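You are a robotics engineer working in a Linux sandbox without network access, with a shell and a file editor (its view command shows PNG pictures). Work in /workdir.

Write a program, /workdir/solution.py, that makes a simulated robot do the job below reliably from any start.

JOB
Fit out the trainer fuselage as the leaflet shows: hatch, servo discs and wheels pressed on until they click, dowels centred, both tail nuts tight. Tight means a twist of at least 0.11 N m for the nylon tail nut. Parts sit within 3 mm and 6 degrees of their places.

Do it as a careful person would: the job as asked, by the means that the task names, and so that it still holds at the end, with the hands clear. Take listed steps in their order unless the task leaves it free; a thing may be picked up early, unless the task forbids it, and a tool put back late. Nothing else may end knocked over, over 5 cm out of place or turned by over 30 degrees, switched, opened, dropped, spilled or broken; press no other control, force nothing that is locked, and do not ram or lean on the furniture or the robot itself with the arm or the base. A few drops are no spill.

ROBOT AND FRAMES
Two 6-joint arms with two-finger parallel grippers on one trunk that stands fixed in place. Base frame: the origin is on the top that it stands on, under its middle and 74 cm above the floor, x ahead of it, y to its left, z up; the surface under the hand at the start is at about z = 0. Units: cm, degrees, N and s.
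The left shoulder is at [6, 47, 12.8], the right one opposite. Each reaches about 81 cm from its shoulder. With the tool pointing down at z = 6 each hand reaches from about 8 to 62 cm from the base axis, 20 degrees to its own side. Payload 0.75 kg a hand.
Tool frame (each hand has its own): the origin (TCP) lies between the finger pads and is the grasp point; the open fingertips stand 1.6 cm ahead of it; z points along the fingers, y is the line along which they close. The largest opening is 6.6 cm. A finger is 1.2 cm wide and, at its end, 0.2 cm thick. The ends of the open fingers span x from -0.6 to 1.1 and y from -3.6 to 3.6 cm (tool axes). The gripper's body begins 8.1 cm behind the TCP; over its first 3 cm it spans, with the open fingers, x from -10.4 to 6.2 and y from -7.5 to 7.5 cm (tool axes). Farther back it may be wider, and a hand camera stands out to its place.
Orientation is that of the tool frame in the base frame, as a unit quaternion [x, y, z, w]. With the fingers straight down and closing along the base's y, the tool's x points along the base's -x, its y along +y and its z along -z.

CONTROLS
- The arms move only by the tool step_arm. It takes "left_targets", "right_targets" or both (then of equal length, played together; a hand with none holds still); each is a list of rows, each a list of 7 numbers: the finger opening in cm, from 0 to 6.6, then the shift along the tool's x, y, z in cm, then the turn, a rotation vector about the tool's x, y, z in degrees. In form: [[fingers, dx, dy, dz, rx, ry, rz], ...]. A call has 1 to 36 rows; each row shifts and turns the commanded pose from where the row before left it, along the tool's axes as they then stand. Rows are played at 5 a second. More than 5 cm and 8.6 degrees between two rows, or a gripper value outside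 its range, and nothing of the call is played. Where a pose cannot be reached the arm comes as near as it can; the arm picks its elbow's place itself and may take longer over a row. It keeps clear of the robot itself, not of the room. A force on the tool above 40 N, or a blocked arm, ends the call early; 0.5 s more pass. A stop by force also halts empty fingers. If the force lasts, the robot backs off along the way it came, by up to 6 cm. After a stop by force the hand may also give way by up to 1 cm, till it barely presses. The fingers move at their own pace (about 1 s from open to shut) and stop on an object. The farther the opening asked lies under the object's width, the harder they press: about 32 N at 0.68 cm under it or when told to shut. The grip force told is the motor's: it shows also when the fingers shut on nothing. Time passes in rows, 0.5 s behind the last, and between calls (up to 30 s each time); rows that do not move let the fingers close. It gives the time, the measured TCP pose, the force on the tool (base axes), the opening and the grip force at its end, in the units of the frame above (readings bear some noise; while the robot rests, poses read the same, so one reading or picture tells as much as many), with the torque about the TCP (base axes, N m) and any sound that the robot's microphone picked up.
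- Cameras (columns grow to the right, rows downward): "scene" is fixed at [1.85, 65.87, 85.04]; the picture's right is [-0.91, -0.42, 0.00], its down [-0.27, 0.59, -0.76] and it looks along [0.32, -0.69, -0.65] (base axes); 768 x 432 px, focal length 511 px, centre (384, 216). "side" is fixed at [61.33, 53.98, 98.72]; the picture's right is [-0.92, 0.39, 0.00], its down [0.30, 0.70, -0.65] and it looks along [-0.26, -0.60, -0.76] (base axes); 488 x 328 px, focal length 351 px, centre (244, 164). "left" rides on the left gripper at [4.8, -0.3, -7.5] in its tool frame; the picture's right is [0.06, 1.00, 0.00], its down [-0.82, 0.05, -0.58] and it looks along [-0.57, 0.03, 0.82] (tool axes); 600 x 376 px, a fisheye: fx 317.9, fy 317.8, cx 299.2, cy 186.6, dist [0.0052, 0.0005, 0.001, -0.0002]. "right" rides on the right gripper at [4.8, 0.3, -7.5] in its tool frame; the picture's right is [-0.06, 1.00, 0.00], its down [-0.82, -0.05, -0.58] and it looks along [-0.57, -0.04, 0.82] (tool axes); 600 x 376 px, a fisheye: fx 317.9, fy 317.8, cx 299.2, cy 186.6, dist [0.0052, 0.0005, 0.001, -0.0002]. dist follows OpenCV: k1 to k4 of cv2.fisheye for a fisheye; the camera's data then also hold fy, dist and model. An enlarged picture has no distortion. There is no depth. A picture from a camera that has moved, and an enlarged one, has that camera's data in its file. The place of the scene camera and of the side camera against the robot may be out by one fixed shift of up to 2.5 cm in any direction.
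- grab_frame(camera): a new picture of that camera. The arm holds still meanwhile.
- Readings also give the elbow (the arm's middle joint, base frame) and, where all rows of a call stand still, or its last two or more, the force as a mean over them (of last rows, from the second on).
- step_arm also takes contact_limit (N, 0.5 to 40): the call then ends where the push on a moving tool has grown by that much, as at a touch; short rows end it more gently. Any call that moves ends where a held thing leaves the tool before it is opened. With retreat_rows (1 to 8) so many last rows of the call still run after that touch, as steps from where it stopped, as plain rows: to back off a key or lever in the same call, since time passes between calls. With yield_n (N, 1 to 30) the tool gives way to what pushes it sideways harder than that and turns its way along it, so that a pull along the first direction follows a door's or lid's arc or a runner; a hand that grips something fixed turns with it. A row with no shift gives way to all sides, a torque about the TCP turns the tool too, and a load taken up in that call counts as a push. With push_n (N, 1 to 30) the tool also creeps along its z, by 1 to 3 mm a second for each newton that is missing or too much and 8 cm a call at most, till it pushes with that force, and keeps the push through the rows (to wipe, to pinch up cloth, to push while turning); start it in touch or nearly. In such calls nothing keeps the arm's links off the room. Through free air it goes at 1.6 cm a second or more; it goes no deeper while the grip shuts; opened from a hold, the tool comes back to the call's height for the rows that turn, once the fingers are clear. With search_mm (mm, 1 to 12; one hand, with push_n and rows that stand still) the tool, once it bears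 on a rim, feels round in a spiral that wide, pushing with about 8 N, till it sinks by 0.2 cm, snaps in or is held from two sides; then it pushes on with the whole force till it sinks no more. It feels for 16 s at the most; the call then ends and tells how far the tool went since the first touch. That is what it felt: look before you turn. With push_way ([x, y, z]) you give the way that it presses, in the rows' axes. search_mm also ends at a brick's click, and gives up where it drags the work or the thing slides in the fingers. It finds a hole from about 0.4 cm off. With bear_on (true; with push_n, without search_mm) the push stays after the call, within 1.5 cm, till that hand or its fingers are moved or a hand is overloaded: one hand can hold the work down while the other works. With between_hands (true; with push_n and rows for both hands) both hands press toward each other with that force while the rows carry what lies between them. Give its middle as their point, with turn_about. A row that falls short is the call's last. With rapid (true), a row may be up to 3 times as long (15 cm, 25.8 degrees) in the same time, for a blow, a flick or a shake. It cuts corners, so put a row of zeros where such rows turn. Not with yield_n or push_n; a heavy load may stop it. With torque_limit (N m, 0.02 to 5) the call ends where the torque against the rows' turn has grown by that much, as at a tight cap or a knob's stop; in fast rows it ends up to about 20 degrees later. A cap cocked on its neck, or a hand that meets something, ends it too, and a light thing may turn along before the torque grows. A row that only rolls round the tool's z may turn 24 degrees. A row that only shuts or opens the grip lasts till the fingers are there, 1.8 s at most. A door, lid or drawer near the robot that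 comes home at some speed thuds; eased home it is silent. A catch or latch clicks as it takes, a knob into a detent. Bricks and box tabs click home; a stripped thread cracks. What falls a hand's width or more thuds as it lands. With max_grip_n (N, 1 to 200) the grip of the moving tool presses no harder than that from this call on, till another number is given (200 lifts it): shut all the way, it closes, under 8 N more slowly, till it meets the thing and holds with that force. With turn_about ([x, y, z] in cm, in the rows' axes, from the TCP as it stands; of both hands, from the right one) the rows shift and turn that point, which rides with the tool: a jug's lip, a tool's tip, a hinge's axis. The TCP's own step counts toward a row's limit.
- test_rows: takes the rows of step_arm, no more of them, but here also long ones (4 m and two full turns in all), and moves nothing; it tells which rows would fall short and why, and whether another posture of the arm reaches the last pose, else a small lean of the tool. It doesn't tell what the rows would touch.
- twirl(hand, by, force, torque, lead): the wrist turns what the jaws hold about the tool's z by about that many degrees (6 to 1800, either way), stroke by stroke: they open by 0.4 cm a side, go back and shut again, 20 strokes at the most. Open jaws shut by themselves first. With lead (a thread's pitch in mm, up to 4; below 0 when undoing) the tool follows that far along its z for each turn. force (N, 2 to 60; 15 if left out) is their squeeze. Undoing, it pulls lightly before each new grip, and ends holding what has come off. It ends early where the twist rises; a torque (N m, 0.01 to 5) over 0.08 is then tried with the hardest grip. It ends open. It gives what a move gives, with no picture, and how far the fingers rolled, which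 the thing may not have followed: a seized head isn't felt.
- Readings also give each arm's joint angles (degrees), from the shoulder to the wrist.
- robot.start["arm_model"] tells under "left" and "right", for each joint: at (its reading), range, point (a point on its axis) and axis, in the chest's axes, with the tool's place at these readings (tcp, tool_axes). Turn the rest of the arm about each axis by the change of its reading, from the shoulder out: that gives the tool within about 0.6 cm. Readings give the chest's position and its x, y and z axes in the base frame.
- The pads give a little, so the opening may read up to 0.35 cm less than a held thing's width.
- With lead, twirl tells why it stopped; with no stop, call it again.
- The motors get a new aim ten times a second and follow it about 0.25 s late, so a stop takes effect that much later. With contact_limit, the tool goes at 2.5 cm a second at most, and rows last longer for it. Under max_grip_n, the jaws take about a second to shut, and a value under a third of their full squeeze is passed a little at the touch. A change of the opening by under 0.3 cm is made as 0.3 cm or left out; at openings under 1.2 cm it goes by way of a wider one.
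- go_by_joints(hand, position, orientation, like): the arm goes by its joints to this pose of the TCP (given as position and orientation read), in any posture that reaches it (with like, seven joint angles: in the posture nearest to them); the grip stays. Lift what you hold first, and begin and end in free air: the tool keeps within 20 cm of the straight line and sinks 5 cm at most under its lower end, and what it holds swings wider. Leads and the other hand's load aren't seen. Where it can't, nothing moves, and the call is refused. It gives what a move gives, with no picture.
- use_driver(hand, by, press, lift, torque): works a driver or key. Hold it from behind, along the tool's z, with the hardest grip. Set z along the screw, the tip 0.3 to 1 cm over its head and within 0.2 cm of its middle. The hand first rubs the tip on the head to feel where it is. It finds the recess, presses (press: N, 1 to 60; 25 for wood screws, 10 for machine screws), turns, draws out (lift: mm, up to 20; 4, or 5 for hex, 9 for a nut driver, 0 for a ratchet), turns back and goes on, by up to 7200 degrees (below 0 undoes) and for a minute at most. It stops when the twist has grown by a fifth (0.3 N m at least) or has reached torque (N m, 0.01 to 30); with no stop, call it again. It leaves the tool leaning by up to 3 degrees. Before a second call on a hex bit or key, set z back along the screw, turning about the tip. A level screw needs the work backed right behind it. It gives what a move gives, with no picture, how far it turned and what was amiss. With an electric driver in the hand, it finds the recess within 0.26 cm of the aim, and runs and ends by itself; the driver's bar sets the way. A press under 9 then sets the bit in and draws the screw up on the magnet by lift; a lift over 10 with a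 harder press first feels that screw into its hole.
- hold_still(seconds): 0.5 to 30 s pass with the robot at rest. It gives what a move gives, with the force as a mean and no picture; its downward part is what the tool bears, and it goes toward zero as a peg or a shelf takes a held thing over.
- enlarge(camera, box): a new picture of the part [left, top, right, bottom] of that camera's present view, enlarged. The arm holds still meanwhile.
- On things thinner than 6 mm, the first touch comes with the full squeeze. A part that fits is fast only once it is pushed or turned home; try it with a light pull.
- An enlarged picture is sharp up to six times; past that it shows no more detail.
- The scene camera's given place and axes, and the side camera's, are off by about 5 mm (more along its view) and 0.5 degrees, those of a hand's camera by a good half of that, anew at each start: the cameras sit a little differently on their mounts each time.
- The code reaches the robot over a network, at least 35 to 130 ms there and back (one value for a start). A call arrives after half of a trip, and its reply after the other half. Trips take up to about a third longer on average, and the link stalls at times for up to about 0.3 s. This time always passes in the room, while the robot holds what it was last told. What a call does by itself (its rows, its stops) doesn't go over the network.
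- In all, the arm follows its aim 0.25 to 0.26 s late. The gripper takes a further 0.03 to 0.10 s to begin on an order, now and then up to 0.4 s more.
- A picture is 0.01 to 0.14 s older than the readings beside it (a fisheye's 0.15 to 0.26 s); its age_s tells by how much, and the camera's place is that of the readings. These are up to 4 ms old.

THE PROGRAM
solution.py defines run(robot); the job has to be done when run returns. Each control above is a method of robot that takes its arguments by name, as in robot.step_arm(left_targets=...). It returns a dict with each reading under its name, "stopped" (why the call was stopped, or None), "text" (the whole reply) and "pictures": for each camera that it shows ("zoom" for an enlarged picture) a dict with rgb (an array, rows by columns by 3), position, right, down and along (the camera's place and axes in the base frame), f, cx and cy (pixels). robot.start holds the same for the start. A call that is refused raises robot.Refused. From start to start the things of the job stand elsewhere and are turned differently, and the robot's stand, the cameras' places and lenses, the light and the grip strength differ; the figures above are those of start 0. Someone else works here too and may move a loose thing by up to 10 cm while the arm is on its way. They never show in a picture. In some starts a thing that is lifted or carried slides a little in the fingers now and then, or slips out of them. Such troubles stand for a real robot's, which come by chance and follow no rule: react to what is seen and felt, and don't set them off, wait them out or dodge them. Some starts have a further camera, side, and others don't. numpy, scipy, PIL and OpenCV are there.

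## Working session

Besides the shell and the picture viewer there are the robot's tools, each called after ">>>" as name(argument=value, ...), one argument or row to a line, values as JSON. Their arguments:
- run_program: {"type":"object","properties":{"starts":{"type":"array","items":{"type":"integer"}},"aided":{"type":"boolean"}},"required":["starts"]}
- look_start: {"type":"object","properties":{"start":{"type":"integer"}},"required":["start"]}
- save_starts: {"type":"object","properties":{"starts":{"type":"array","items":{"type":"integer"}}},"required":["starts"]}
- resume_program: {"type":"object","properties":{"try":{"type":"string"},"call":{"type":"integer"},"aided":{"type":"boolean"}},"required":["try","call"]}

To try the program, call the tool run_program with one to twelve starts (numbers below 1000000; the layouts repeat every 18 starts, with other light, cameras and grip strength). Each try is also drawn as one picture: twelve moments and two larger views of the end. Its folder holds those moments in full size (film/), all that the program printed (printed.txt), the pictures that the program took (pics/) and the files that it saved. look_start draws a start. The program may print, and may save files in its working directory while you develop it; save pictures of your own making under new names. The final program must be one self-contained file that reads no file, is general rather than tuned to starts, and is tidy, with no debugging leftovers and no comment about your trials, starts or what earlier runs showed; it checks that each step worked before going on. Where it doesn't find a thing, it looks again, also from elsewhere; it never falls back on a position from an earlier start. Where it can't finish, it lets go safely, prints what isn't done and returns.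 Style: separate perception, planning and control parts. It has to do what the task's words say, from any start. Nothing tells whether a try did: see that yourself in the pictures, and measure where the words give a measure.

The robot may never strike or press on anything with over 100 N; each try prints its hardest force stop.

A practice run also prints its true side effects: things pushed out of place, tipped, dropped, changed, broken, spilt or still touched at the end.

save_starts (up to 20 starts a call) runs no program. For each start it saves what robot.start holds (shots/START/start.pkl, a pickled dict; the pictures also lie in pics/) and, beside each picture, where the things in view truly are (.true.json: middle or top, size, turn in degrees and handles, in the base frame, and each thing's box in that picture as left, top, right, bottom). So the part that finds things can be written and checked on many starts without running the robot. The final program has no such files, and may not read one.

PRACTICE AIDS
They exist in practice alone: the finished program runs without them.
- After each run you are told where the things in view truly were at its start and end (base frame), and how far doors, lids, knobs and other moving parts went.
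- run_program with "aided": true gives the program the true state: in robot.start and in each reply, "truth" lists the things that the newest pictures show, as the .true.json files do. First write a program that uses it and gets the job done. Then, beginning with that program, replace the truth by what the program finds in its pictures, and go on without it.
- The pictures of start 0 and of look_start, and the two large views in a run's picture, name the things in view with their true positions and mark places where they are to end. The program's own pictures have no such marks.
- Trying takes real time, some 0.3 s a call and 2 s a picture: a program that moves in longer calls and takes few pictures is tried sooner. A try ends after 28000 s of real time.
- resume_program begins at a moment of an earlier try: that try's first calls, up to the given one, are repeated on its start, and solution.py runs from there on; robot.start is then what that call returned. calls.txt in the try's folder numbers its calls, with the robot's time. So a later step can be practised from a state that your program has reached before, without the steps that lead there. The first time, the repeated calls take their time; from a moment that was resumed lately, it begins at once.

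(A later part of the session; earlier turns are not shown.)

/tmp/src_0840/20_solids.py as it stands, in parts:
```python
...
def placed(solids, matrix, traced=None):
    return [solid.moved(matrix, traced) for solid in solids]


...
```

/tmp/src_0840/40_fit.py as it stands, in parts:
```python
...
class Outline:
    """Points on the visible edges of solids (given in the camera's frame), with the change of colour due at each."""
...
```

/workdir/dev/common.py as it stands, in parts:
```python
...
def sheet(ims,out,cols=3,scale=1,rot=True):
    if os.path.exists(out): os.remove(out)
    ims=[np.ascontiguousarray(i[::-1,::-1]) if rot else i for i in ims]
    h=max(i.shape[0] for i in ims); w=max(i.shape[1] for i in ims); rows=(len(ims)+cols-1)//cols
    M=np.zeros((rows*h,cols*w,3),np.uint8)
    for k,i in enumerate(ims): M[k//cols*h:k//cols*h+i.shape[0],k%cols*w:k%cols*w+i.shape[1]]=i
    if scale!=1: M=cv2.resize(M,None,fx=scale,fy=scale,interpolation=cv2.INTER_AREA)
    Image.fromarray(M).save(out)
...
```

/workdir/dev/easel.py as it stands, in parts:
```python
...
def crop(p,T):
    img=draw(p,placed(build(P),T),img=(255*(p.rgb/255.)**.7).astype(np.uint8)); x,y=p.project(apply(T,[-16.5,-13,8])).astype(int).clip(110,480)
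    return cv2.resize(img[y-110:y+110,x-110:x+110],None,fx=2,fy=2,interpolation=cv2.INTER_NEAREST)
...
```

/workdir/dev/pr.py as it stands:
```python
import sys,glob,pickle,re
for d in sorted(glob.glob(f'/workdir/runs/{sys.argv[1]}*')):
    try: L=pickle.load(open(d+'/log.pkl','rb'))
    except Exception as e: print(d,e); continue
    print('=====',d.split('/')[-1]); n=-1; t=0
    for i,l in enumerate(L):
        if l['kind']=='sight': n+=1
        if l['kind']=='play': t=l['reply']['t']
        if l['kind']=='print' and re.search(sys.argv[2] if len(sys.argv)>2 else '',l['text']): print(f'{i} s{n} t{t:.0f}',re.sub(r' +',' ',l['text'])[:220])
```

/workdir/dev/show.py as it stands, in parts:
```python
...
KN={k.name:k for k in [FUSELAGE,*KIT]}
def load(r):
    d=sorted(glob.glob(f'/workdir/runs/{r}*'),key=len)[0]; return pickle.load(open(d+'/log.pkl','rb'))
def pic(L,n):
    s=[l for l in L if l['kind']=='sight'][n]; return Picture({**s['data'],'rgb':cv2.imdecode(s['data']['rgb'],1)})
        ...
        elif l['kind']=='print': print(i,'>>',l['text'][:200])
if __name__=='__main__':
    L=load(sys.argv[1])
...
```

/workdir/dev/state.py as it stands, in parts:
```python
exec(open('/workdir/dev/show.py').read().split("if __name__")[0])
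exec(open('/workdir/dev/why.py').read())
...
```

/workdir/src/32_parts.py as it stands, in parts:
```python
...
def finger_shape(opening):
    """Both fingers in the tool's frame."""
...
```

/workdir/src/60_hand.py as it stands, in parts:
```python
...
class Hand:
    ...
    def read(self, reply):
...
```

View /workdir/runs/031_start23/film.png

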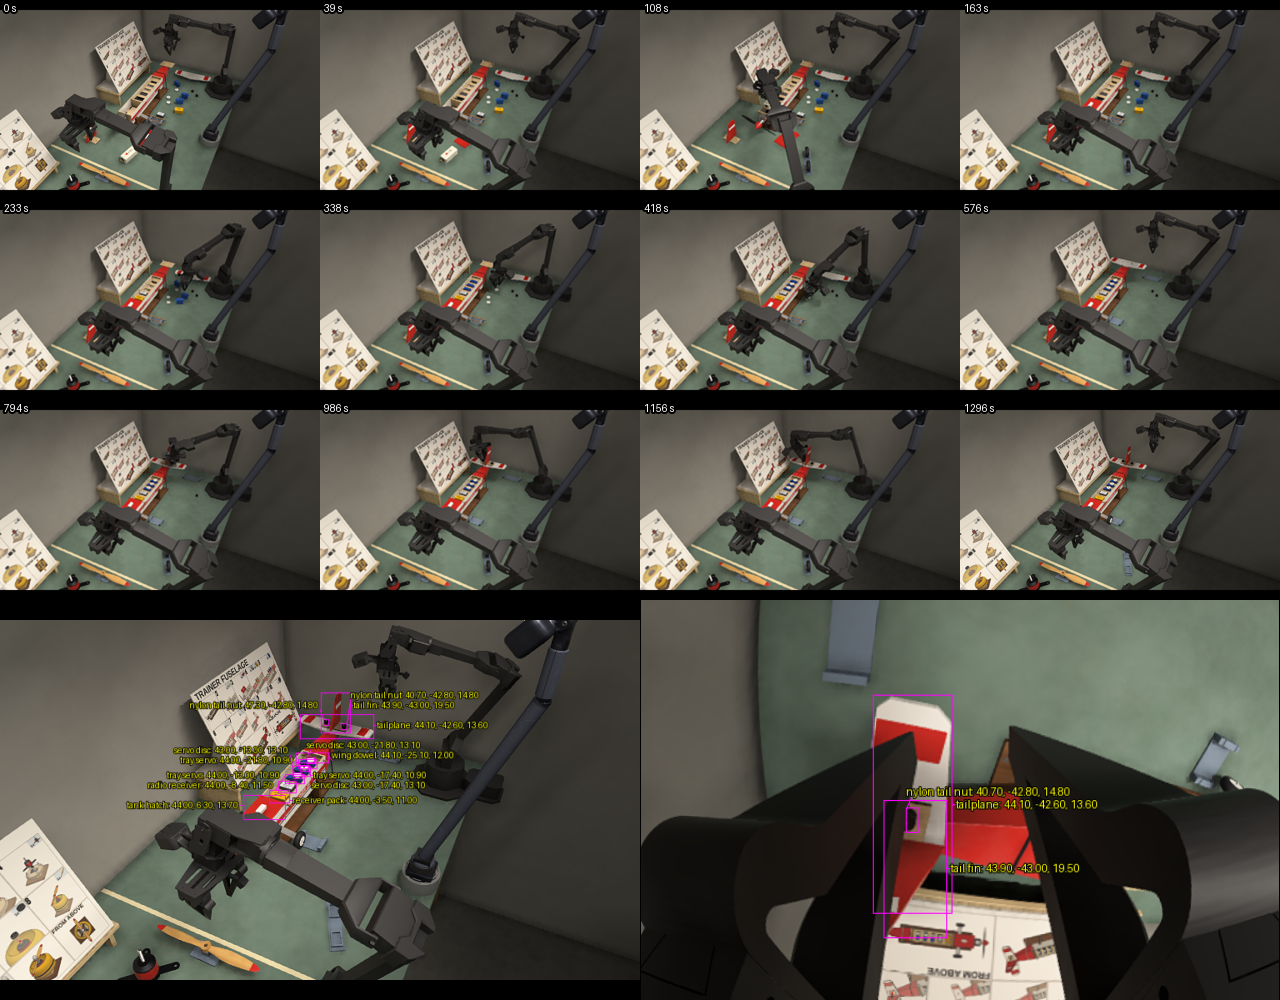

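```bash
cd /workdir && python dev/show.py 031_start19 684 800 | grep -v "^[0-9]* *homed" | cut -c1-230; python dev/show.py 031_start19 p 80 83 86 88 89 99
```

```text
684   fit s78 fuselage q0.77 n120 s2.2 d [ 0.03  0.   -0.01] [-0.29  0.24 -0.06]
685 t503.9 send cmd [76.43 13.01 91.67] aim [76.75 14.59 92.12] err [ 0.11  0.07 -0.28 -0.06  0.11  0.25] --+--+ bias [-0.02 -0.03  0.38] tip [-13.34  16.36  11.65]
686 t504.7 send cmd [75.69 14.43 90.65] aim [76.09 14.8  91.81] err [-0.18 -0.04 -0.14  0.31 -0.09 -0.04] -+-+-- bias [0.06 0.03 0.19] tip [-13.37  15.83  11.61]
687 t505.5 send cmd [75.27 14.66 90.5 ] aim [75.49 15.   91.52] err [ 0.09  0.07 -0.22 -0.    0.34  0.11] -+-+-- bias [-0.12 -0.01  0.05] tip [-13.4   15.52  11.58]
689   fit s79 dowel q0.82 n120 s0.8 d [0.   0.04 0.07] [-1.57 -0.37  0.04]
690   fit s79 dowel q0.84 n119 s0.3 d [0.   0.02 0.07] [-1.66  0.09  0.06]
691 >> held 0.82 [ 0.05  0.    0.05 -0.37 -1.57  0.07]
692   fit s79 fuselage q0.73 n142 s1.3 d [ 0.   -0.03  0.  ] [-0.1   0.06 -0.07]
693 t506.5 send cmd [73.99 15.23 89.25] aim [74.27 15.63 90.12] err [ 0.04 -0.17  0.27 -0.28 -0.4   0.02] -+-+-- bias [-0.06  0.04 -0.1 ] tip [-13.34  15.05  11.6 ]
694 t507.3 send cmd [76.41 13.43 90.95] aim [76.03 15.   91.05] err [ 0.1   0.18 -0.11  0.12  0.08 -0.14] +-+-++ bias [-0.04 -0.05  0.03] tip [-13.45  16.41  11.53]
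695 t508.1 send cmd [75.01 14.79 89.8 ] aim [75.38 15.22 90.72] err [ 0.03 -0.17  0.28 -0.11 -0.34  0.02] -+-+-- bias [ 0.03  0.08 -0.05] tip [-13.46  15.86  11.6 ]
696 t508.9 send cmd [74.39 15.17 89.2 ] aim [74.79 15.43 90.41] err [-0.07  0.06 -0.34  0.01  0.29  0.04] -+-+-- bias [ 0.06 -0.09  0.23] tip [-13.39  15.37  11.72]
698   fit s80 dowel q0.86 n120 s0.5 d [ 0.   -0.07  0.02] [-0.34  0.    0.06]
699 >> held 0.86 [-0.06 -0.01  0.03 -0.02 -0.34 -0.06]
700   fit s80 fuselage q0.75 n136 s1.0 d [-0.01  0.03  0.  ] [-0.05  0.03 -0.03]
701 t509.9 send cmd [73.9  15.33 89.04] aim [74.24 15.64 90.01] err [-0.03  0.05 -0.03 -0.02 -0.07  0.08] -+-+-- bias [ 0.01 -0.05 -0.  ] tip [-13.32  15.13  11.57]
702 t510.7 send cmd [73.39 15.5  88.75] aim [73.73 15.84 89.71] err [ 0.04 -0.07  0.15 -0.04 -0.11  0.18] -+-+-- bias [-0.01 -0.02 -0.02] tip [-13.37  14.8   11.57]
703 >> front dowel try 0 miss [-0.04 -0.12 -0.01]
704 t511.5 send cmd [72.88 15.71 88.44] aim [73.21 16.05 89.4 ] err [ 0.53 -0.03  0.12  0.17  0.02  0.24] -+-+-- bias [-0.01 -0.02 -0.02] tip [-13.23  14.83  11.53]
705 t514.3 r wiggle/wiggle/push n11  tip [-13.22  14.77  11.68] lag [1.81 0.76 0.48 0.97 0.38 0.08] -+-+-- F [-6.2 -0.3  1.6] o0.46  
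706 t515.0 send cmd [72.69 15.79 88.32] aim [73.02 16.13 89.28] err [ 0.8   0.08 -0.08 -0.11  0.34  0.29] -+-+-- bias [-0.01 -0.02 -0.02] tip [-13.19  14.77  11.58]
707 >> wiggled [ 0.25 -0.15 -0.  ]
708 t515.9 send cmd [76.37 13.48 90.75] aim [76.02 15.08 90.8 ] err [ 0.21  0.03  0.1  -0.11  0.08 -0.03] +-+-++ bias [-0.01 -0.02 -0.02] tip [-13.49  16.5   11.59]
709 t516.7 send cmd [74.89 14.95 89.44] aim [75.37 15.3  90.46] err [ 0.01 -0.04  0.05 -0.24  0.08  0.23] -+-+-- bias [ 0.14 -0.    0.05] tip [-13.48  15.86  11.67]
710 t517.5 send cmd [74.3  15.2  89.08] aim [74.78 15.51 90.15] err [-0.06  0.03 -0.15  0.04  0.11  0.02] -+-+-- bias [ 0.14 -0.05  0.1 ] tip [-13.36  15.47  11.68]
712   fit s81 dowel q0.83 n124 s1.1 d [-0.02 -0.12 -0.01] [-0.97 -0.1  -0.15]
713   fit s81 dowel q0.81 n125 s0.5 d [-0.02 -0.17 -0.04] [-1.19  0.1  -0.09]
714 >> held 0.83 [-0.09 -0.01  0.13 -0.05 -0.97  0.17]
715   fit s81 fuselage q0.74 n137 s1.4 d [ 0.01 -0.02 -0.04] [-0.    0.02 -0.  ]
716 t518.5 send cmd [73.55 15.45 88.41] aim [73.98 15.79 89.38] err [ 0.07 -0.01  0.13 -0.16 -0.42 -0.  ] -+-+-- bias [ 0.1  -0.02 -0.  ] tip [-13.19  15.29  11.67]
717 t519.3 send cmd [75.94 13.55 90.21] aim [75.74 15.15 90.33] err [-0.   -0.05  0.17  0.23 -0.08 -0.27] +-+-++ bias [ 0.13 -0.03  0.06] tip [-13.51  16.6   11.67]
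718 t520.1 send cmd [74.61 15.08 88.85] aim [75.09 15.37 89.99] err [-0.16 -0.08  0.07 -0.01 -0.03  0.17] -+-+-- bias [ 0.13 -0.06  0.18] tip [-13.49  15.95  11.76]
719 t520.9 send cmd [74.18 15.38 88.46] aim [74.5  15.59 89.67] err [ 0.09  0.13 -0.25  0.11  0.09 -0.25] -+-+-- bias [-0.02 -0.14  0.25] tip [-13.26  15.72  11.74]
721   fit s82 dowel q0.80 n124 s0.4 d [ 0.01 -0.04 -0.03] [-0.13 -0.13  0.1 ]
722   fit s82 dowel q0.80 n124 s0.2 d [ 0.01 -0.05 -0.04] [-0.14  0.07  0.13]
723 >> held 0.8 [-0.03 -0.    0.06 -0.15 -0.13 -0.06]
724   fit s82 fuselage q0.78 n123 s1.4 d [ 0.03 -0.01 -0.03] [-0.05 -0.02  0.05]
725 t521.9 send cmd [73.63 15.57 88.12] aim [74.01 15.88 89.16] err [-0.    0.29 -0.43  0.16  0.31 -0.26] -+-+-- bias [ 0.04 -0.05  0.07] tip [-13.2   15.37  11.74]
726 t522.7 send cmd [76.07 13.52 90.2 ] aim [75.77 15.24 90.12] err [ 0.02  0.1  -0.03 -0.01  0.16 -0.17] +-+-++ bias [ 0.04  0.09 -0.15] tip [-13.52  16.57  11.73]
727 t523.5 send cmd [74.72 14.95 88.98] aim [75.12 15.47 89.78] err [-0.07 -0.23  0.33 -0.09 -0.36  0.39] -+-+-- bias [ 0.06  0.16 -0.17] tip [-13.47  16.04  11.8 ]
728 t524.3 send cmd [74.2  15.39 88.33] aim [74.53 15.68 89.46] err [-0.05 -0.08  0.06  0.14 -0.16 -0.31] -+-+-- bias [-0.01 -0.07  0.16] tip [-13.35  15.7   11.79]
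730   fit s83 dowel q0.82 n120 s0.3 d [ 0.    0.02 -0.01] [ 0.32 -0.28  0.05]
731   fit s83 dowel q0.78 n127 s0.3 d [ 0.01 -0.09  0.04] [-1.43  0.08  0.09]
732 >> held 0.82 [ 0.01 -0.   -0.03 -0.28  0.32  0.03]
733   fit s83 fuselage q0.75 n124 s0.8 d [-0.01  0.   -0.  ] [-0.03  0.02 -0.05]
734 t525.3 send cmd [73.9  15.82 87.85] aim [74.19 16.06 89.03] err [ 0.03  0.24 -0.42  0.19  0.29 -0.27] -+-+-- bias [-0.05 -0.13  0.2 ] tip [-13.19  15.38  11.74]
735 t526.0 send cmd [73.37 15.9  87.76] aim [73.67 16.26 88.72] err [ 0.22  0.2  -0.18  0.01  0.28  0.22] -+-+-- bias [-0.03 -0.   -0.01] tip [-13.25  15.08  11.66]
736 >> front dowel try 1 miss [ 0.03  0.01 -0.08]
737 t526.8 send cmd [72.86 16.11 87.44] aim [73.16 16.47 88.41] err [ 0.27  0.07 -0.02  0.28  0.06  0.01] -+-+-- bias [-0.03 -0.   -0.01] tip [-13.21  14.82  11.66]
738 t529.6 r wiggle/wiggle/push n11  tip [-13.27  14.79  11.74] lag [1.75 0.69 0.76 0.99 0.34 0.19] -+-+-- F [-6.7 -3.  -0.9] o0.46  
739 t530.4 send cmd [72.67 16.19 87.32] aim [72.97 16.55 88.29] err [ 0.58  0.06 -0.07 -0.11  0.25  0.39] -+-+-- bias [-0.03 -0.   -0.01] tip [-13.18  14.77  11.72]
740 >> wiggled [ 0.15 -0.31  0.  ]
742   fit s84 dowel q0.82 n118 s1.5 d [-0.01  0.18 -0.06] [ 1.76  0.39 -0.22]
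743   fit s84 dowel q0.84 n113 s1.0 d [-0.01  0.36 -0.05] [ 3.54  0.15 -0.28]
744 >> held 0.82 [ 0.14  0.01 -0.15  0.43  1.76  0.09]
745   fit s84 fuselage q0.76 n145 s1.0 d [-0.    0.03  0.  ] [ 0.01 -0.03  0.  ]
746 t531.5 send cmd [76.84 13.31 91.07] aim [76.46 14.93 91.13] err [ 0.1   0.18 -0.25  0.18  0.18 -0.16] +-+--+ bias [-0.03 -0.   -0.01] tip [-13.39  16.45  11.73]
747 t532.3 send cmd [75.43 14.67 90.02] aim [75.8  15.14 90.81] err [-0.03 -0.04  0.29 -0.24 -0.2   0.04] -+-+-- bias [ 0.03  0.12 -0.18] tip [-13.53  15.81  11.65]
748 t533.1 send cmd [74.87 14.92 89.42] aim [75.21 15.35 90.5 ] err [ 0.   -0.05 -0.23  0.2   0.08  0.24] -+-+-- bias [0.01 0.08 0.11] tip [-13.31  15.52  11.87]
750   fit s85 dowel q0.86 n119 s0.2 d [0.02 0.01 0.06] [-0.35 -0.06  0.18]
751 >> held 0.86 [-0.    0.   -0.03 -0.11 -0.35 -0.15]
752   fit s85 fuselage q0.75 n139 s0.9 d [0.01 0.   0.02] [-0.06 -0.05 -0.  ]
753 t534.1 send cmd [74.19 15.23 89.12] aim [74.54 15.63 90.03] err [ 0.01 -0.18  0.23 -0.13 -0.1   0.11] -+-+-- bias [ 0.01  0.04 -0.05] tip [-13.43  15.12  11.72]
754 t534.9 send cmd [76.63 13.44 90.83] aim [76.31 15.01 90.95] err [-0.09  0.22 -0.23  0.29  0.36 -0.22] +-+-++ bias [ 0.01 -0.05  0.06] tip [-13.54  16.36  11.65]
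755 t535.7 send cmd [75.36 14.77 89.76] aim [75.65 15.23 90.63] err [ 0.08  0.08 -0.15  0.03  0.22  0.02] -+-+-- bias [-0.05  0.1  -0.1 ] tip [-13.44  15.95  11.73]
756 t536.5 send cmd [74.69 14.98 89.59] aim [75.06 15.44 90.32] err [-0.05 -0.11  0.19 -0.19 -0.36 -0.07] -+-+-- bias [ 0.04  0.1  -0.25] tip [-13.4   15.38  11.71]
758   fit s86 dowel q0.87 n120 s0.4 d [ 0.   -0.04  0.03] [-0.65 -0.21  0.09]
759 >> held 0.87 [-0.03 -0.01  0.04 -0.22 -0.65 -0.02]
760   fit s86 fuselage q0.74 n141 s0.6 d [-0.   -0.01 -0.01] [-0.03  0.01 -0.01]
761 t537.4 send cmd [73.99 15.44 88.68] aim [74.33 15.83 89.54] err [ 0.12  0.13 -0.09 -0.23  0.07  0.4 ] -+-+-- bias [ 0.    0.03 -0.11] tip [-13.31  15.18  11.69]
762 t538.2 send cmd [73.41 15.58 88.43] aim [73.81 16.03 89.24] err [-0.08 -0.03  0.07  0.28 -0.04  0.06] -+-+-- bias [ 0.06  0.09 -0.16] tip [-13.38  14.82  11.66]
763 >> front dowel try 2 miss [-0.06 -0.11 -0.1 ]
764 t539.0 send cmd [72.9  15.78 88.12] aim [73.3  16.24 88.93] err [ 0.4  -0.18  0.38  0.26 -0.2   0.25] -+-+-- bias [ 0.06  0.09 -0.16] tip [-13.3   14.79  11.62]
765 t541.8 r wiggle/wiggle/push n11  tip [-13.34  14.75  11.72] lag [1.73 0.75 0.64 1.13 0.48 0.11] -+-+-- F [-7.5 -4.2 -0.8] o0.48  
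766 t542.5 send cmd [72.71 15.86 88.  ] aim [73.11 16.32 88.81] err [ 0.64 -0.    0.07  0.12  0.1   0.47] -+-+-- bias [ 0.06  0.09 -0.16] tip [-13.2   14.75  11.67]
767 >> wiggled [ 0.18 -0.18 -0.08]
768 t543.4 send cmd [76.38 13.56 90.43] aim [76.1  15.27 90.34] err [ 0.03  0.    0.07  0.24  0.02 -0.3 ] +-+-++ bias [ 0.06  0.09 -0.16] tip [-13.48  16.49  11.72]
769 t544.2 send cmd [75.03 15.05 89.15] aim [75.45 15.5  90.  ] err [-0.11 -0.15  0.07  0.01 -0.05  0.16] -+-+-- bias [ 0.08  0.1  -0.11] tip [-13.46  15.86  11.84]
770 t545.0 send cmd [74.55 15.4  88.76] aim [74.86 15.71 89.69] err [ 0.08  0.04  0.1  -0.17 -0.1   0.41] -+-+-- bias [-0.03 -0.05 -0.04] tip [-13.37  15.53  11.69]
772   fit s87 dowel q0.81 n125 s0.9 d [-0.02 -0.08 -0.  ] [-0.85 -0.42 -0.14]
773   fit s87 dowel q0.81 n127 s0.5 d [-0.02 -0.15 -0.04] [-1.13 -0.06 -0.13]
774 >> held 0.81 [-0.06 -0.01  0.1  -0.35 -0.85  0.26]
775   fit s87 fuselage q0.72 n143 s1.5 d [ 0.01 -0.01 -0.04] [0.01 0.04 0.02]
776 t546.0 send cmd [73.75 15.87 87.66] aim [74.11 16.2  88.66] err [ 0.11  0.07 -0.04 -0.23 -0.12 -0.29] -+-+-- bias [ 0.02 -0.03  0.03] tip [-13.22  15.25  11.8 ]
777 t546.8 send cmd [76.12 13.92 89.54] aim [75.86 15.56 89.61] err [-0.2   0.1  -0.14  0.35  0.07 -0.49] +-+-++ bias [0.08 0.01 0.01] tip [-13.48  16.43  11.82]
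778 t547.6 send cmd [74.93 15.36 88.4 ] aim [75.21 15.79 89.27] err [ 0.09 -0.15  0.1  -0.03 -0.08  0.02] -+-+-- bias [-0.06  0.08 -0.09] tip [-13.42  16.07  11.9 ]
779 t548.4 send cmd [74.26 15.72 87.97] aim [74.63 16.01 88.95] err [ 0.03 -0.07  0.29 -0.21 -0.24  0.05] -+-+-- bias [ 0.02 -0.07  0.02] tip [-13.43  15.58  11.75]
781   fit s88 dowel q0.79 n129 s0.7 d [ 0.01 -0.06  0.06] [-1.15 -0.21  0.15]
782   fit s88 dowel q0.79 n129 s0.3 d [ 0.01 -0.09  0.03] [-1.26 -0.18  0.17]
783 >> held 0.79 [-0.04 -0.    0.06 -0.24 -1.15 -0.08]
784   fit s88 fuselage q0.74 n137 s0.7 d [-0.01 -0.01  0.01] [-0.03  0.02 -0.04]
785 t549.6 send cmd [73.31 16.22 86.75] aim [73.69 16.46 87.94] err [-0.02  0.22 -0.3   0.    0.17  0.14] -+-+-- bias [ 0.05 -0.12  0.22] tip [-13.23  15.29  11.84]
786 t550.4 send cmd [72.81 16.31 86.59] aim [73.19 16.67 87.62] err [-0.05  0.1  -0.26 -0.    0.25  0.21] -+-+-- bias [ 0.04 -0.01  0.07] tip [-13.29  14.88  11.91]
787 >> front dowel try 3 miss [-0.05 -0.2   0.05]
788 t551.2 send cmd [72.3  16.53 86.26] aim [72.68 16.89 87.3 ] err [ 0.3   0.14 -0.17  0.09  0.23  0.32] -+-+-- bias [ 0.04 -0.01  0.07] tip [-13.2   14.77  11.83]
790   fit s89 dowel q0.81 n122 s0.7 d [-0.01  0.02 -0.13] [ 1.65  0.37 -0.07]
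791   fit s89 dowel q0.83 n117 s0.4 d [-0.01  0.1  -0.13] [ 2.46  0.37 -0.11]
792 >> held 0.81 [ 0.01  0.   -0.03  0.37  1.66 -0.05]
793   fit s89 fuselage q0.79 n138 s1.4 d [0.   0.04 0.01] [ 0.02 -0.05  0.06]
794 t553.0 r advance/stroke/follow n5  tip [-12.96  14.73  11.66] lag [1.79 0.31 1.2  1.2  0.46 0.44] -+-+-- F [-8.8 -8.8 -0.1] o0.48  
795 t555.8 r wiggle/wiggle/push n11  tip [-13.24  14.7   11.47] lag [ 1.71  1.16  0.77  1.24  0.22 -0.01] -+-+-- F [-5.5 -0.7 -0.5] o0.48  
796 >> stuck 9.49 7.99 9.45
797 >> front dowel TROUBLE it sticks in the first hole at [-14.24  11.7    1.78] from [-14.24  11.7    1.78]
798 t557.4 r draw_out/trace/follow n5  tip [-13.3   16.71  11.42] lag [-0.4   1.9  -0.18  0.36  0.23 -0.25] +-+-++ F [ 1.8  6.5 -0.7] o0.48  
799 t560.7 r go/travel/follow n10  tip [-15.37  16.81   3.87] lag [ 0.31  0.38  0.01  0.35  0.18 -0.05] -++--- F [-0.9  2.6  1.6] o0.48  
```

View /workdir/v/a.png

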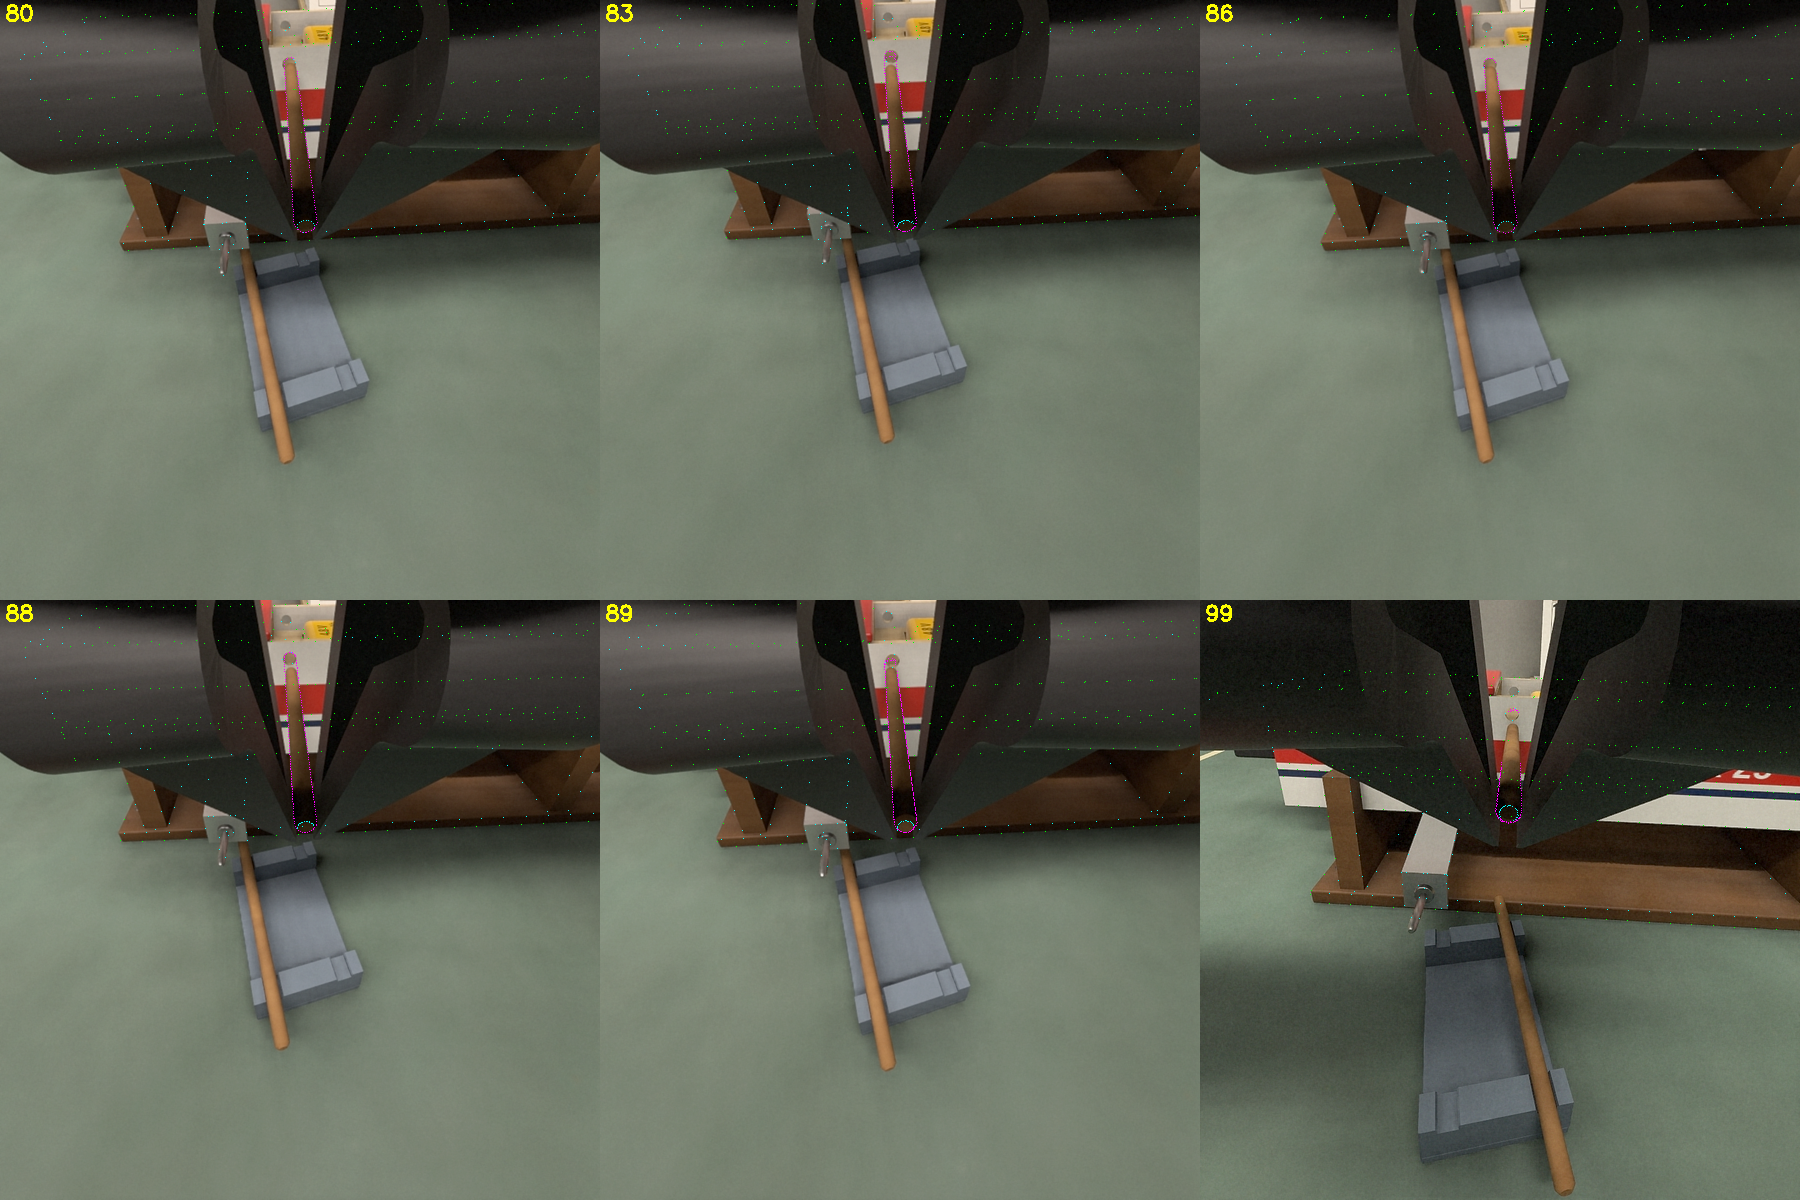

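```bash
cd /workdir && cat > dev/crop.py <<'EOF'
exec(open('/workdir/dev/show.py').read().split("if __name__")[0])
# crop.py RUN x0 y0 x1 y1 scale n...
L=load(sys.argv[1]); x0,y0,x1,y1,k=map(int,sys.argv[2:7]); ims=[]; ims2=[]
for n in map(int,sys.argv[7:]):
    p=pic(L,n); s=[l for l in L if l['kind']=='sight'][n]
    raw=np.ascontiguousarray(p.rgb[::-1,::-1])[y0:y1,x0:x1]; big=cv2.resize(raw,None,fx=k,fy=k,interpolation=cv2.INTER_CUBIC); ov=big.copy()
    last={l['name']:l for l in L if l['kind']=='fit' and l['sight']==n}
    first=[l for l in L if l['kind']=='fit' and l['sight']==n and l['name']!='fuselage'][:1]
    for l,col in [(l,(0,160,0) if l['name']=='fuselage' else (0,0,255)) for l in last.values()]+[(l,(255,0,255)) for l in first]:
        sol=KN[l['name']].solids if l['name'] in KN else finger_shape(s['opening'])
        o=Outline(p,placed(sol,l['pose']),6000 if l['name']=='fuselage' else 700); H,W=p.rgb.shape[:2]
        for q in o.pixels: cv2.circle(ov,(int((W-1-q[0]-x0+.5)*k),int((H-1-q[1]-y0+.5)*k)),1,col,-1)
    cv2.putText(big,str(n),(5,20),0,.7,(255,255,0),2); ims.append(big); ims2.append(ov)
sheet(ims+ims2,'/workdir/v/a.png',len(ims),1,rot=False)
EOF
python dev/crop.py 031_start19 272 10 316 110 5 78 80 83 84 86 88 89
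```

```text
(no output)
```

View /workdir/v/a.png

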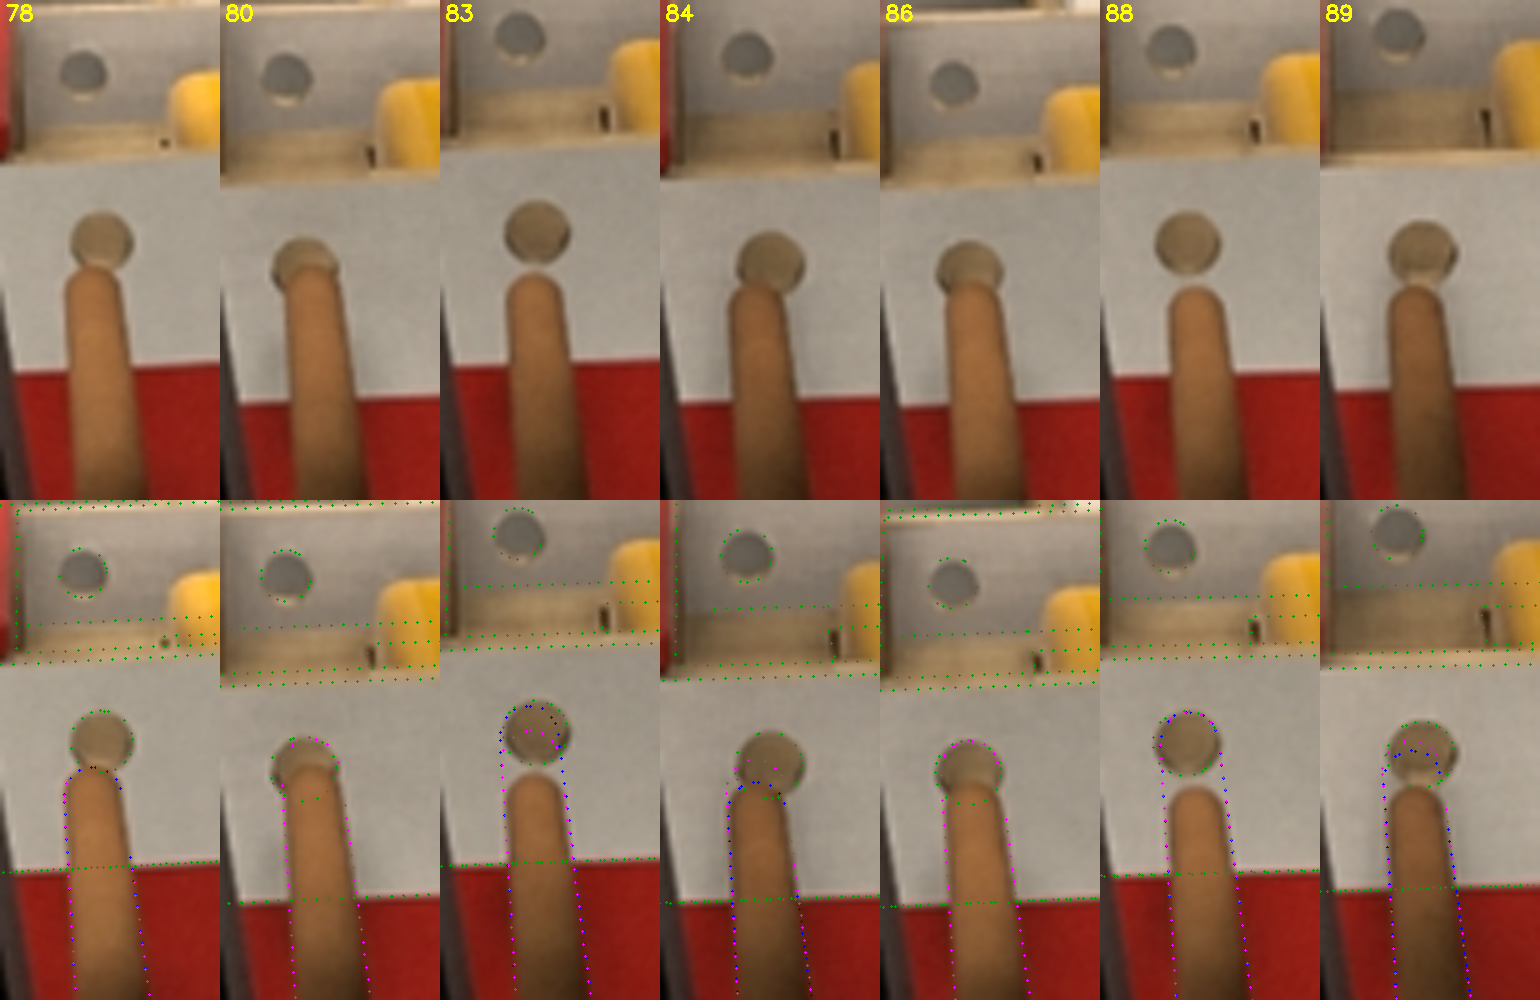

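```bash
cd /workdir && python dev/pr.py 031_start25 'dowel|thread|stuck|wiggled|held' | cut -c1-150 | awk '/dowel grip/{f=1} f' | head -100; python dev/pr.py 031_start24 'dowel|thread|stuck|wiggled|held|Stop' | cut -c1-150 | tail -14
```

```text
607 s68 t457 dowel grip miss [ 0.03 -0. -0.07] width -0.13 tilt 20.26 right 24.7
612 s69 t458 held 0.71 [-0.14 -0. 0.2 0.14 -0.71 0.24]
617 s70 t460 held 0.79 [ 0.02 -0. -0.04 0.72 0.22 -0.34]
625 s71 t460 held 0.78 [ 0.06 -0.01 0. 0.11 -0.39 -0.23]
629 s71 t460 front dowel try 0 miss [-0.03 -0.07 -0.03]
634 s72 t460 held 0.78 [ 0.06 -0.01 -0.06 -0.18 -0.11 -0.06]
640 s72 t473 stuck 6.78 5.28 4.63
647 s73 t479 thread 0 [ 0.05 -0.15 0.03]
700 s74 t502 thread 1 [ 0.05 -0.14 -0.05]
753 s75 t525 thread 2 [-0.02 -0.16 -0.02]
806 s76 t547 thread 3 [ 0.03 -0.18 -0.07]
859 s77 t570 thread 4 [ 0.05 -0.19 -0.01]
912 s78 t592 thread 5 [ 0. -0.2 -0. ]
961 s78 t592 front dowel TROUBLE it does not find the second hole at [-14.75 13.29 1.84] from [-14.75 13.29 1.84]
966 s79 t617 held 0.86 [-0.11 0. 0.24 -0.07 0.17 0.28]
973 s80 t617 held 0.9 [-0.03 -0.01 0.09 0.45 -0.19 -0.23]
985 s81 t628 front dowel NOT SEATED
1001 s82 t649 dowel grip miss [ 0.12 -0.05 -0.26] width -0.17 tilt 20.3 left 25.3
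1006 s83 t651 held 0.79 [-0.12 0.01 0.05 -0.22 -2.68 -0.12]
1011 s84 t653 held 0.8 [ 0.06 -0. -0.12 -0.35 0.3 0.12]
1019 s85 t653 held 0.83 [ 0.06 -0.01 -0.1 0.09 -0.66 0.02]
1028 s86 t653 held 0.81 [-0.08 -0.01 0.06 -0.26 -1.38 0. ]
1032 s86 t653 front dowel try 0 miss [ 0.02 -0.16 -0.04]
1036 s86 t665 wiggled [-0.18 -0.23 -0.11]
1043 s87 t665 held 0.79 [ 0.07 0. -0.15 -0.28 2.67 -0.09]
1052 s88 t665 held 0.81 [ 0.02 0. -0.01 0.43 -0.35 -0.1 ]
1061 s89 t665 held 0.82 [ 0.01 0. -0.05 -0.31 0.33 0.09]
1065 s89 t665 front dowel try 1 miss [-0.14 -0.1 0.12]
1069 s89 t680 wiggled [-0.26 -0.15 -0.15]
1076 s90 t680 held 0.81 [ 0.02 -0. -0.03 -0.47 -1.14 -0.15]
1085 s91 t680 held 0.76 [ 0.01 0. 0. 0.08 -0.1 -0.01]
1089 s91 t680 front dowel try 2 miss [ 0.02 -0.18 0.02]
1094 s92 t680 held 0.78 [ 0.07 0. -0.07 0.04 -0.56 0.11]
1104 s93 t699 thread 0 [-0.04 -0.04 -0.02]
1157 s94 t722 thread 1 [-0.07 -0.05 -0.01]
1210 s95 t744 thread 2 [-0.07 -0.05 -0.03]
1263 s96 t767 thread 3 [-0.08 -0.06 -0.06]
1316 s97 t789 thread 4 [-0.05 -0.08 -0.02]
1369 s98 t812 thread 5 [-0.08 -0.08 -0.08]
1418 s98 t812 front dowel TROUBLE it does not find the second hole at [-14.72 13.66 1.76] from [-14.72 13.66 1.76]
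1423 s99 t836 held 0.87 [-0.19 0. 0.03 -0.52 1.79 -0.32]
1430 s100 t836 held 0.89 [-0.02 0.01 0.02 0.01 0.05 0.23]
1443 s101 t856 front dowel NOT SEATED
1458 s102 t867 dowel grip miss [-0.01 -0.01 -0.11] width -0.13 tilt 10.24 right 24.8
1463 s103 t868 held 0.75 [-0.1 -0. 0.14 -0.41 -0.49 0.12]
1468 s104 t871 held 0.71 [ 0.04 0.01 -0.06 0.46 0.35 -0.02]
1476 s105 t871 held 0.77 [ 0.03 0.01 -0.09 0.53 0.23 -0.08]
1485 s106 t871 held 0.76 [ 0.04 -0. -0.08 0.36 0.24 -0.09]
1489 s106 t871 front dowel try 0 miss [ 0. -0.1 0. ]
1494 s107 t871 held 0.79 [-0.02 0. 0.02 -0.19 -0.94 -0.01]
1505 s108 t890 thread 0 [-0.02 -0.61 -0.07]
1508 s108 t893 front dowel short 0.03 
1514 s109 t896 front dowel seen 0.46 short, aside 0.21 0.04 angle 0.39
1515 s109 t896 front dowel NOT SEATED
1520 s110 t900 front dowel seen 0.66 short, aside 0.23 0.02 angle 0.39
1532 s110 t906 dowel grip miss [-0.04 -0.05 0.04] width -0.13 tilt 40.52 right 25.1
1538 s110 t906 front dowel short 0.05 
1544 s111 t911 front dowel seen 0.71 short, aside 0.03 0.01 angle 0.27
1560 s112 t920 dowel grip miss [-0.03 -0.08 -0.02] width -0.13 tilt 19.81 right 25.0
1565 s113 t921 held 0.74 [-0.15 -0.01 0.22 0.18 -0.64 0.03]
1570 s114 t926 held 0.79 [-0. 0.01 0.01 0.59 0.19 -0.21]
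1578 s115 t926 held 0.79 [-0. -0.01 0.06 0.01 -0.74 -0.13]
1582 s115 t926 rear dowel try 0 miss [-0.03 -0.1 0.05]
1587 s116 t926 held 0.81 [ 0.02 -0.01 -0.02 -0.06 -0.58 -0.1 ]
1598 s117 t942 thread 0 [ 0.1 -0.26 -0.14]
1651 s118 t965 thread 1 [ 0.08 -0.31 -0.12]
1704 s119 t987 thread 2 [-0.01 -0.34 -0.03]
1757 s120 t1010 thread 3 [-0.04 -0.34 -0.06]
1810 s121 t1032 thread 4 [-0. -0.35 -0.09]
1863 s122 t1055 thread 5 [ 0.04 -0.38 -0.09]
1912 s122 t1055 rear dowel TROUBLE it does not find the second hole at [-17.98 13.78 1.81] from [-17.98 13.78 1.81]
1917 s123 t1082 held 0.86 [ 0.02 -0. 0.08 -0.25 -0.34 -0.19]
1924 s124 t1082 held 0.89 [ 0. 0. -0. 0.22 0.1 -0.12]
1935 s125 t1093 rear dowel NOT SEATED
1950 s126 t1104 dowel grip miss [-0.04 -0.08 -0.07] width -0.13 tilt 0.16 right 24.8
1955 s127 t1105 held 0.81 [-0.07 -0. 0.06 0.06 -0.42 -0.27]
1960 s128 t1110 held 0.85 [ 0. 0. -0.02 0.36 0.07 0.21]
1967 s129 t1110 held 0.86 [ 0.01 0. -0.02 0.36 0.04 0.05]
1971 s129 t1110 rear dowel try 0 miss [-0.01 -0.11 -0.07]
1976 s130 t1110 held 0.81 [ 0.01 0.01 -0.02 -0.11 -0.3 0.06]
1987 s131 t1126 thread 0 [ 0.02 -0.72 -0.09]
1990 s131 t1129 rear dowel short -0.04 
1996 s132 t1132 rear dowel seen 0.52 short, aside -0.01 0.04 angle 0.45
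2025 s136 t1159 held 0.83 [ 0.03 0.01 0.08 0.07 -0.49 -0.75]
2030 s137 t1164 held 0.79 [-0. 0. 0. 0.01 0.04 -0.01]
2038 s138 t1164 held 0.8 [ 0. 0. -0. 0.02 0.03 0.02]
2047 s139 t1164 held 0.8 [-0. 0. -0. 0.01 0.03 0.02]
2079 s142 t1194 held 0.92 [ 0.01 -0.01 0.01 0.02 -0.34 -0.12]
2083 s143 t1202 held 0.91 [-0.01 0. 0.01 -0.09 0.09 -0.02]
2090 s144 t1202 held 0.93 [ 0. 0. -0. -0.01 -0.01 0.02]
2123 s147 t1233 held 0.76 [0.06 0.02 0.04 0.04 0.07 0.14]
2128 s148 t1240 held 0.72 [-0. -0. 0.01 -0.03 0.02 -0.05]
2136 s149 t1240 held 0.72 [ 0. -0. 0. -0.01 0.02 0. ]
2145 s150 t1240 held 0.68 [ 0. -0. -0. 0.08 0.03 0.12]
2176 s152 t1273 stuck 0.37 -0.05 0.38
2231 s157 t1314 held 0.83 [ 0.03 -0. 0.09 1.29 -2.03 0.43]
2235 s158 t1322 held 0.91 [-0.07 -0.01 0.11 0.56 0.15 -0.39]
2242 s159 t1322 held 0.91 [-0.01 -0. 0.01 0.14 0.06 -0.26]
2250 s160 t1322 held 0.87 [-0.01 -0. 0.01 0. 0.23 -0.18]
2372 s165 t1571 held 0.94 [-0.01 -0. 0.05 -0.15 0.06 0.47]
642 s74 t474 held 0.85 [ 0.05 -0.01 -0.1 -0.26 0.32 0.04]
651 s75 t474 held 0.85 [-0. 0. -0.02 -0.08 -0.03 0.07]
655 s75 t474 front dowel try 0 miss [-0.02 -0.13 -0.05]
659 s75 t486 wiggled [ 0.05 -1.2 0.09]
663 s76 t486 held 0.82 [ 0.03 0.01 0.03 0.08 -0.7 0.36]
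673 s77 t496 thread 0 [-0.04 -0.61 0.07]
680 s77 t498 front dowel short 0.04 
686 s78 t503 front dowel seen 0.54 short, aside 0.1 0.03 angle 0.46
703 s79 t522 dowel grip miss [-0. -0.02 -0.02] width -0.17 tilt 10.24 right 29.8
708 s80 t524 held 0.68 [ 0.05 -0.03 0.03 0.05 1.35 -0.15]
713 s81 t529 held 0.72 [-0.07 0.01 -0.04 -0.06 -1.42 0.03]
718 s81 t529 rear dowel TROUBLE it slipped out of the fingers at [-37.61 10.42 12.12] from [-16.41 16.64 1.84]
740 s85 t554 rear dowel NOT SEATED
741 s85 t554 Stopped at the rear dowel: no grip reaches both the part and its place. Not done: rear dowel, tailplane, fin, left tail nut, right tail n
```

```bash
cd /workdir && python dev/show.py 031_start25 640 705 | grep -v "^[0-9]* *homed\|send" | cut -c1-200 | head -50; python dev/crop.py 031_start25 262 0 326 130 4 71 72 73 74 93 117 118
```

```text
640 >> stuck 6.78 5.28 4.63
641 t475.0 r advance/stroke/follow n5  tip [-13.47   8.42  11.74] lag [0.46 0.43 0.92 0.   0.14 0.39] -+-++- F [-4.8 -7.4 -0.6] o0.47  
642 t476.0 r advance/stroke/follow n2  tip [-13.47   8.28  11.74] lag [0.4  0.48 0.84 0.01 0.15 0.32] -+-++- F [-3.8 -4.7  0.1] o0.47  
643 t477.0 r thread/stroke/follow n2  tip [-13.45   8.45  11.72] lag [-0.53  2.04 -0.25  0.2   0.34 -0.47] +-++-+ F [3.5 7.5 1.8] o0.47  
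645   fit s73 fuselage q0.85 n282 s1.1 d [-0.02  0.03  0.  ] [-0.01 -0.07  0.04]
646 t479.3 r thread/stroke/follow n8  tip [-13.34   7.12  11.69] lag [0.77 0.33 1.19 0.05 0.22 0.55] -+-+-- F [-5.7 -8.2 -1. ] o0.47  
647 >> thread 0 [ 0.05 -0.15  0.03]
649 >>   scan -0.07 [ 0.05 -0.15  0.01] [-2.8, -2.6, 3.9]
651 >>   scan -0.14 [ 0.05 -0.15  0.  ] [-3.3, -3.0, 3.9]
653 >>   scan -0.21 [ 0.05 -0.15 -0.03] [-2.5, -0.6, 5.7]
655 >>   scan -0.28 [ 0.04 -0.15 -0.05] [-2.4, -0.8, 6.5]
657 >>   scan -0.35 [ 0.04 -0.15 -0.06] [-3.6, -0.7, 7.3]
659 >>   scan -0.42 [ 0.04 -0.15 -0.07] [-3.4, -1.4, 7.8]
661 >>   scan -0.35 [ 0.03 -0.15 -0.07] [-1.8, -0.7, -1.3]
663 >>   scan -0.28 [ 0.03 -0.15 -0.05] [-2.4, 0.3, -2.5]
665 >>   scan -0.21 [ 0.03 -0.15 -0.02] [-1.8, -2.5, -3.2]
667 >>   scan -0.14 [ 0.02 -0.15  0.  ] [-2.7, -1.1, -3.4]
669 >>   scan -0.07 [-0.   -0.17  0.06] [-1.9, -1.8, -4.6]
671 >>   scan -0.0 [-0.01 -0.17  0.08] [-1.4, -1.6, -6.1]
673 >>   scan 0.07 [-0.02 -0.17  0.08] [-1.9, -2.0, -5.8]
675 >>   scan 0.14 [-0.03 -0.17  0.09] [-2.3, -1.4, -4.9]
677 >>   scan 0.21 [-0.04 -0.17  0.11] [-1.7, -1.3, -6.6]
679 >>   scan 0.28 [-0.06 -0.17  0.11] [-2.1, -1.6, -8.1]
681 >>   scan 0.35 [-0.07 -0.15  0.12] [-3.2, -4.7, -11.0]
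683 >>   scan 0.42 [-0.08 -0.14  0.12] [-3.6, -5.1, -11.4]
685 >>   scan 0.35 [-0.06 -0.13  0.09] [1.2, 6.0, -2.5]
687 >>   scan 0.28 [-0.01 -0.15  0.09] [0.7, 6.3, -1.2]
689 >>   scan 0.21 [ 0.02 -0.16  0.06] [2.0, 7.7, 1.5]
691 >>   scan 0.14 [ 0.02 -0.16  0.06] [1.5, 7.3, 0.9]
693 >>   scan 0.07 [ 0.03 -0.16  0.06] [1.5, 8.5, 2.0]
695 >>   scan 0.0 [ 0.03 -0.16  0.05] [1.6, 7.5, 0.5]
696 t499.6 r thread/stroke/follow n5  tip [-13.54   8.51  11.72] lag [-0.39  2.19 -0.49  0.35  0.7  -0.53] +-+--+ F [2.9 8.4 1.2] o0.47  
698   fit s74 fuselage q0.84 n279 s0.6 d [ 0.   -0.01  0.01] [-0.03 -0.04  0.04]
699 t502.0 r thread/stroke/follow n8  tip [-13.44   7.13  11.62] lag [0.73 0.31 1.34 0.13 0.12 0.36] -+-+-- F [-7.  -9.6 -0.7] o0.47  
700 >> thread 1 [ 0.05 -0.14 -0.05]
702 >>   scan -0.07 [ 0.03 -0.14 -0.06] [-4.5, -5.1, 1.7]
704 >>   scan -0.14 [ 0.02 -0.14 -0.08] [-3.4, -2.9, 5.2]
```

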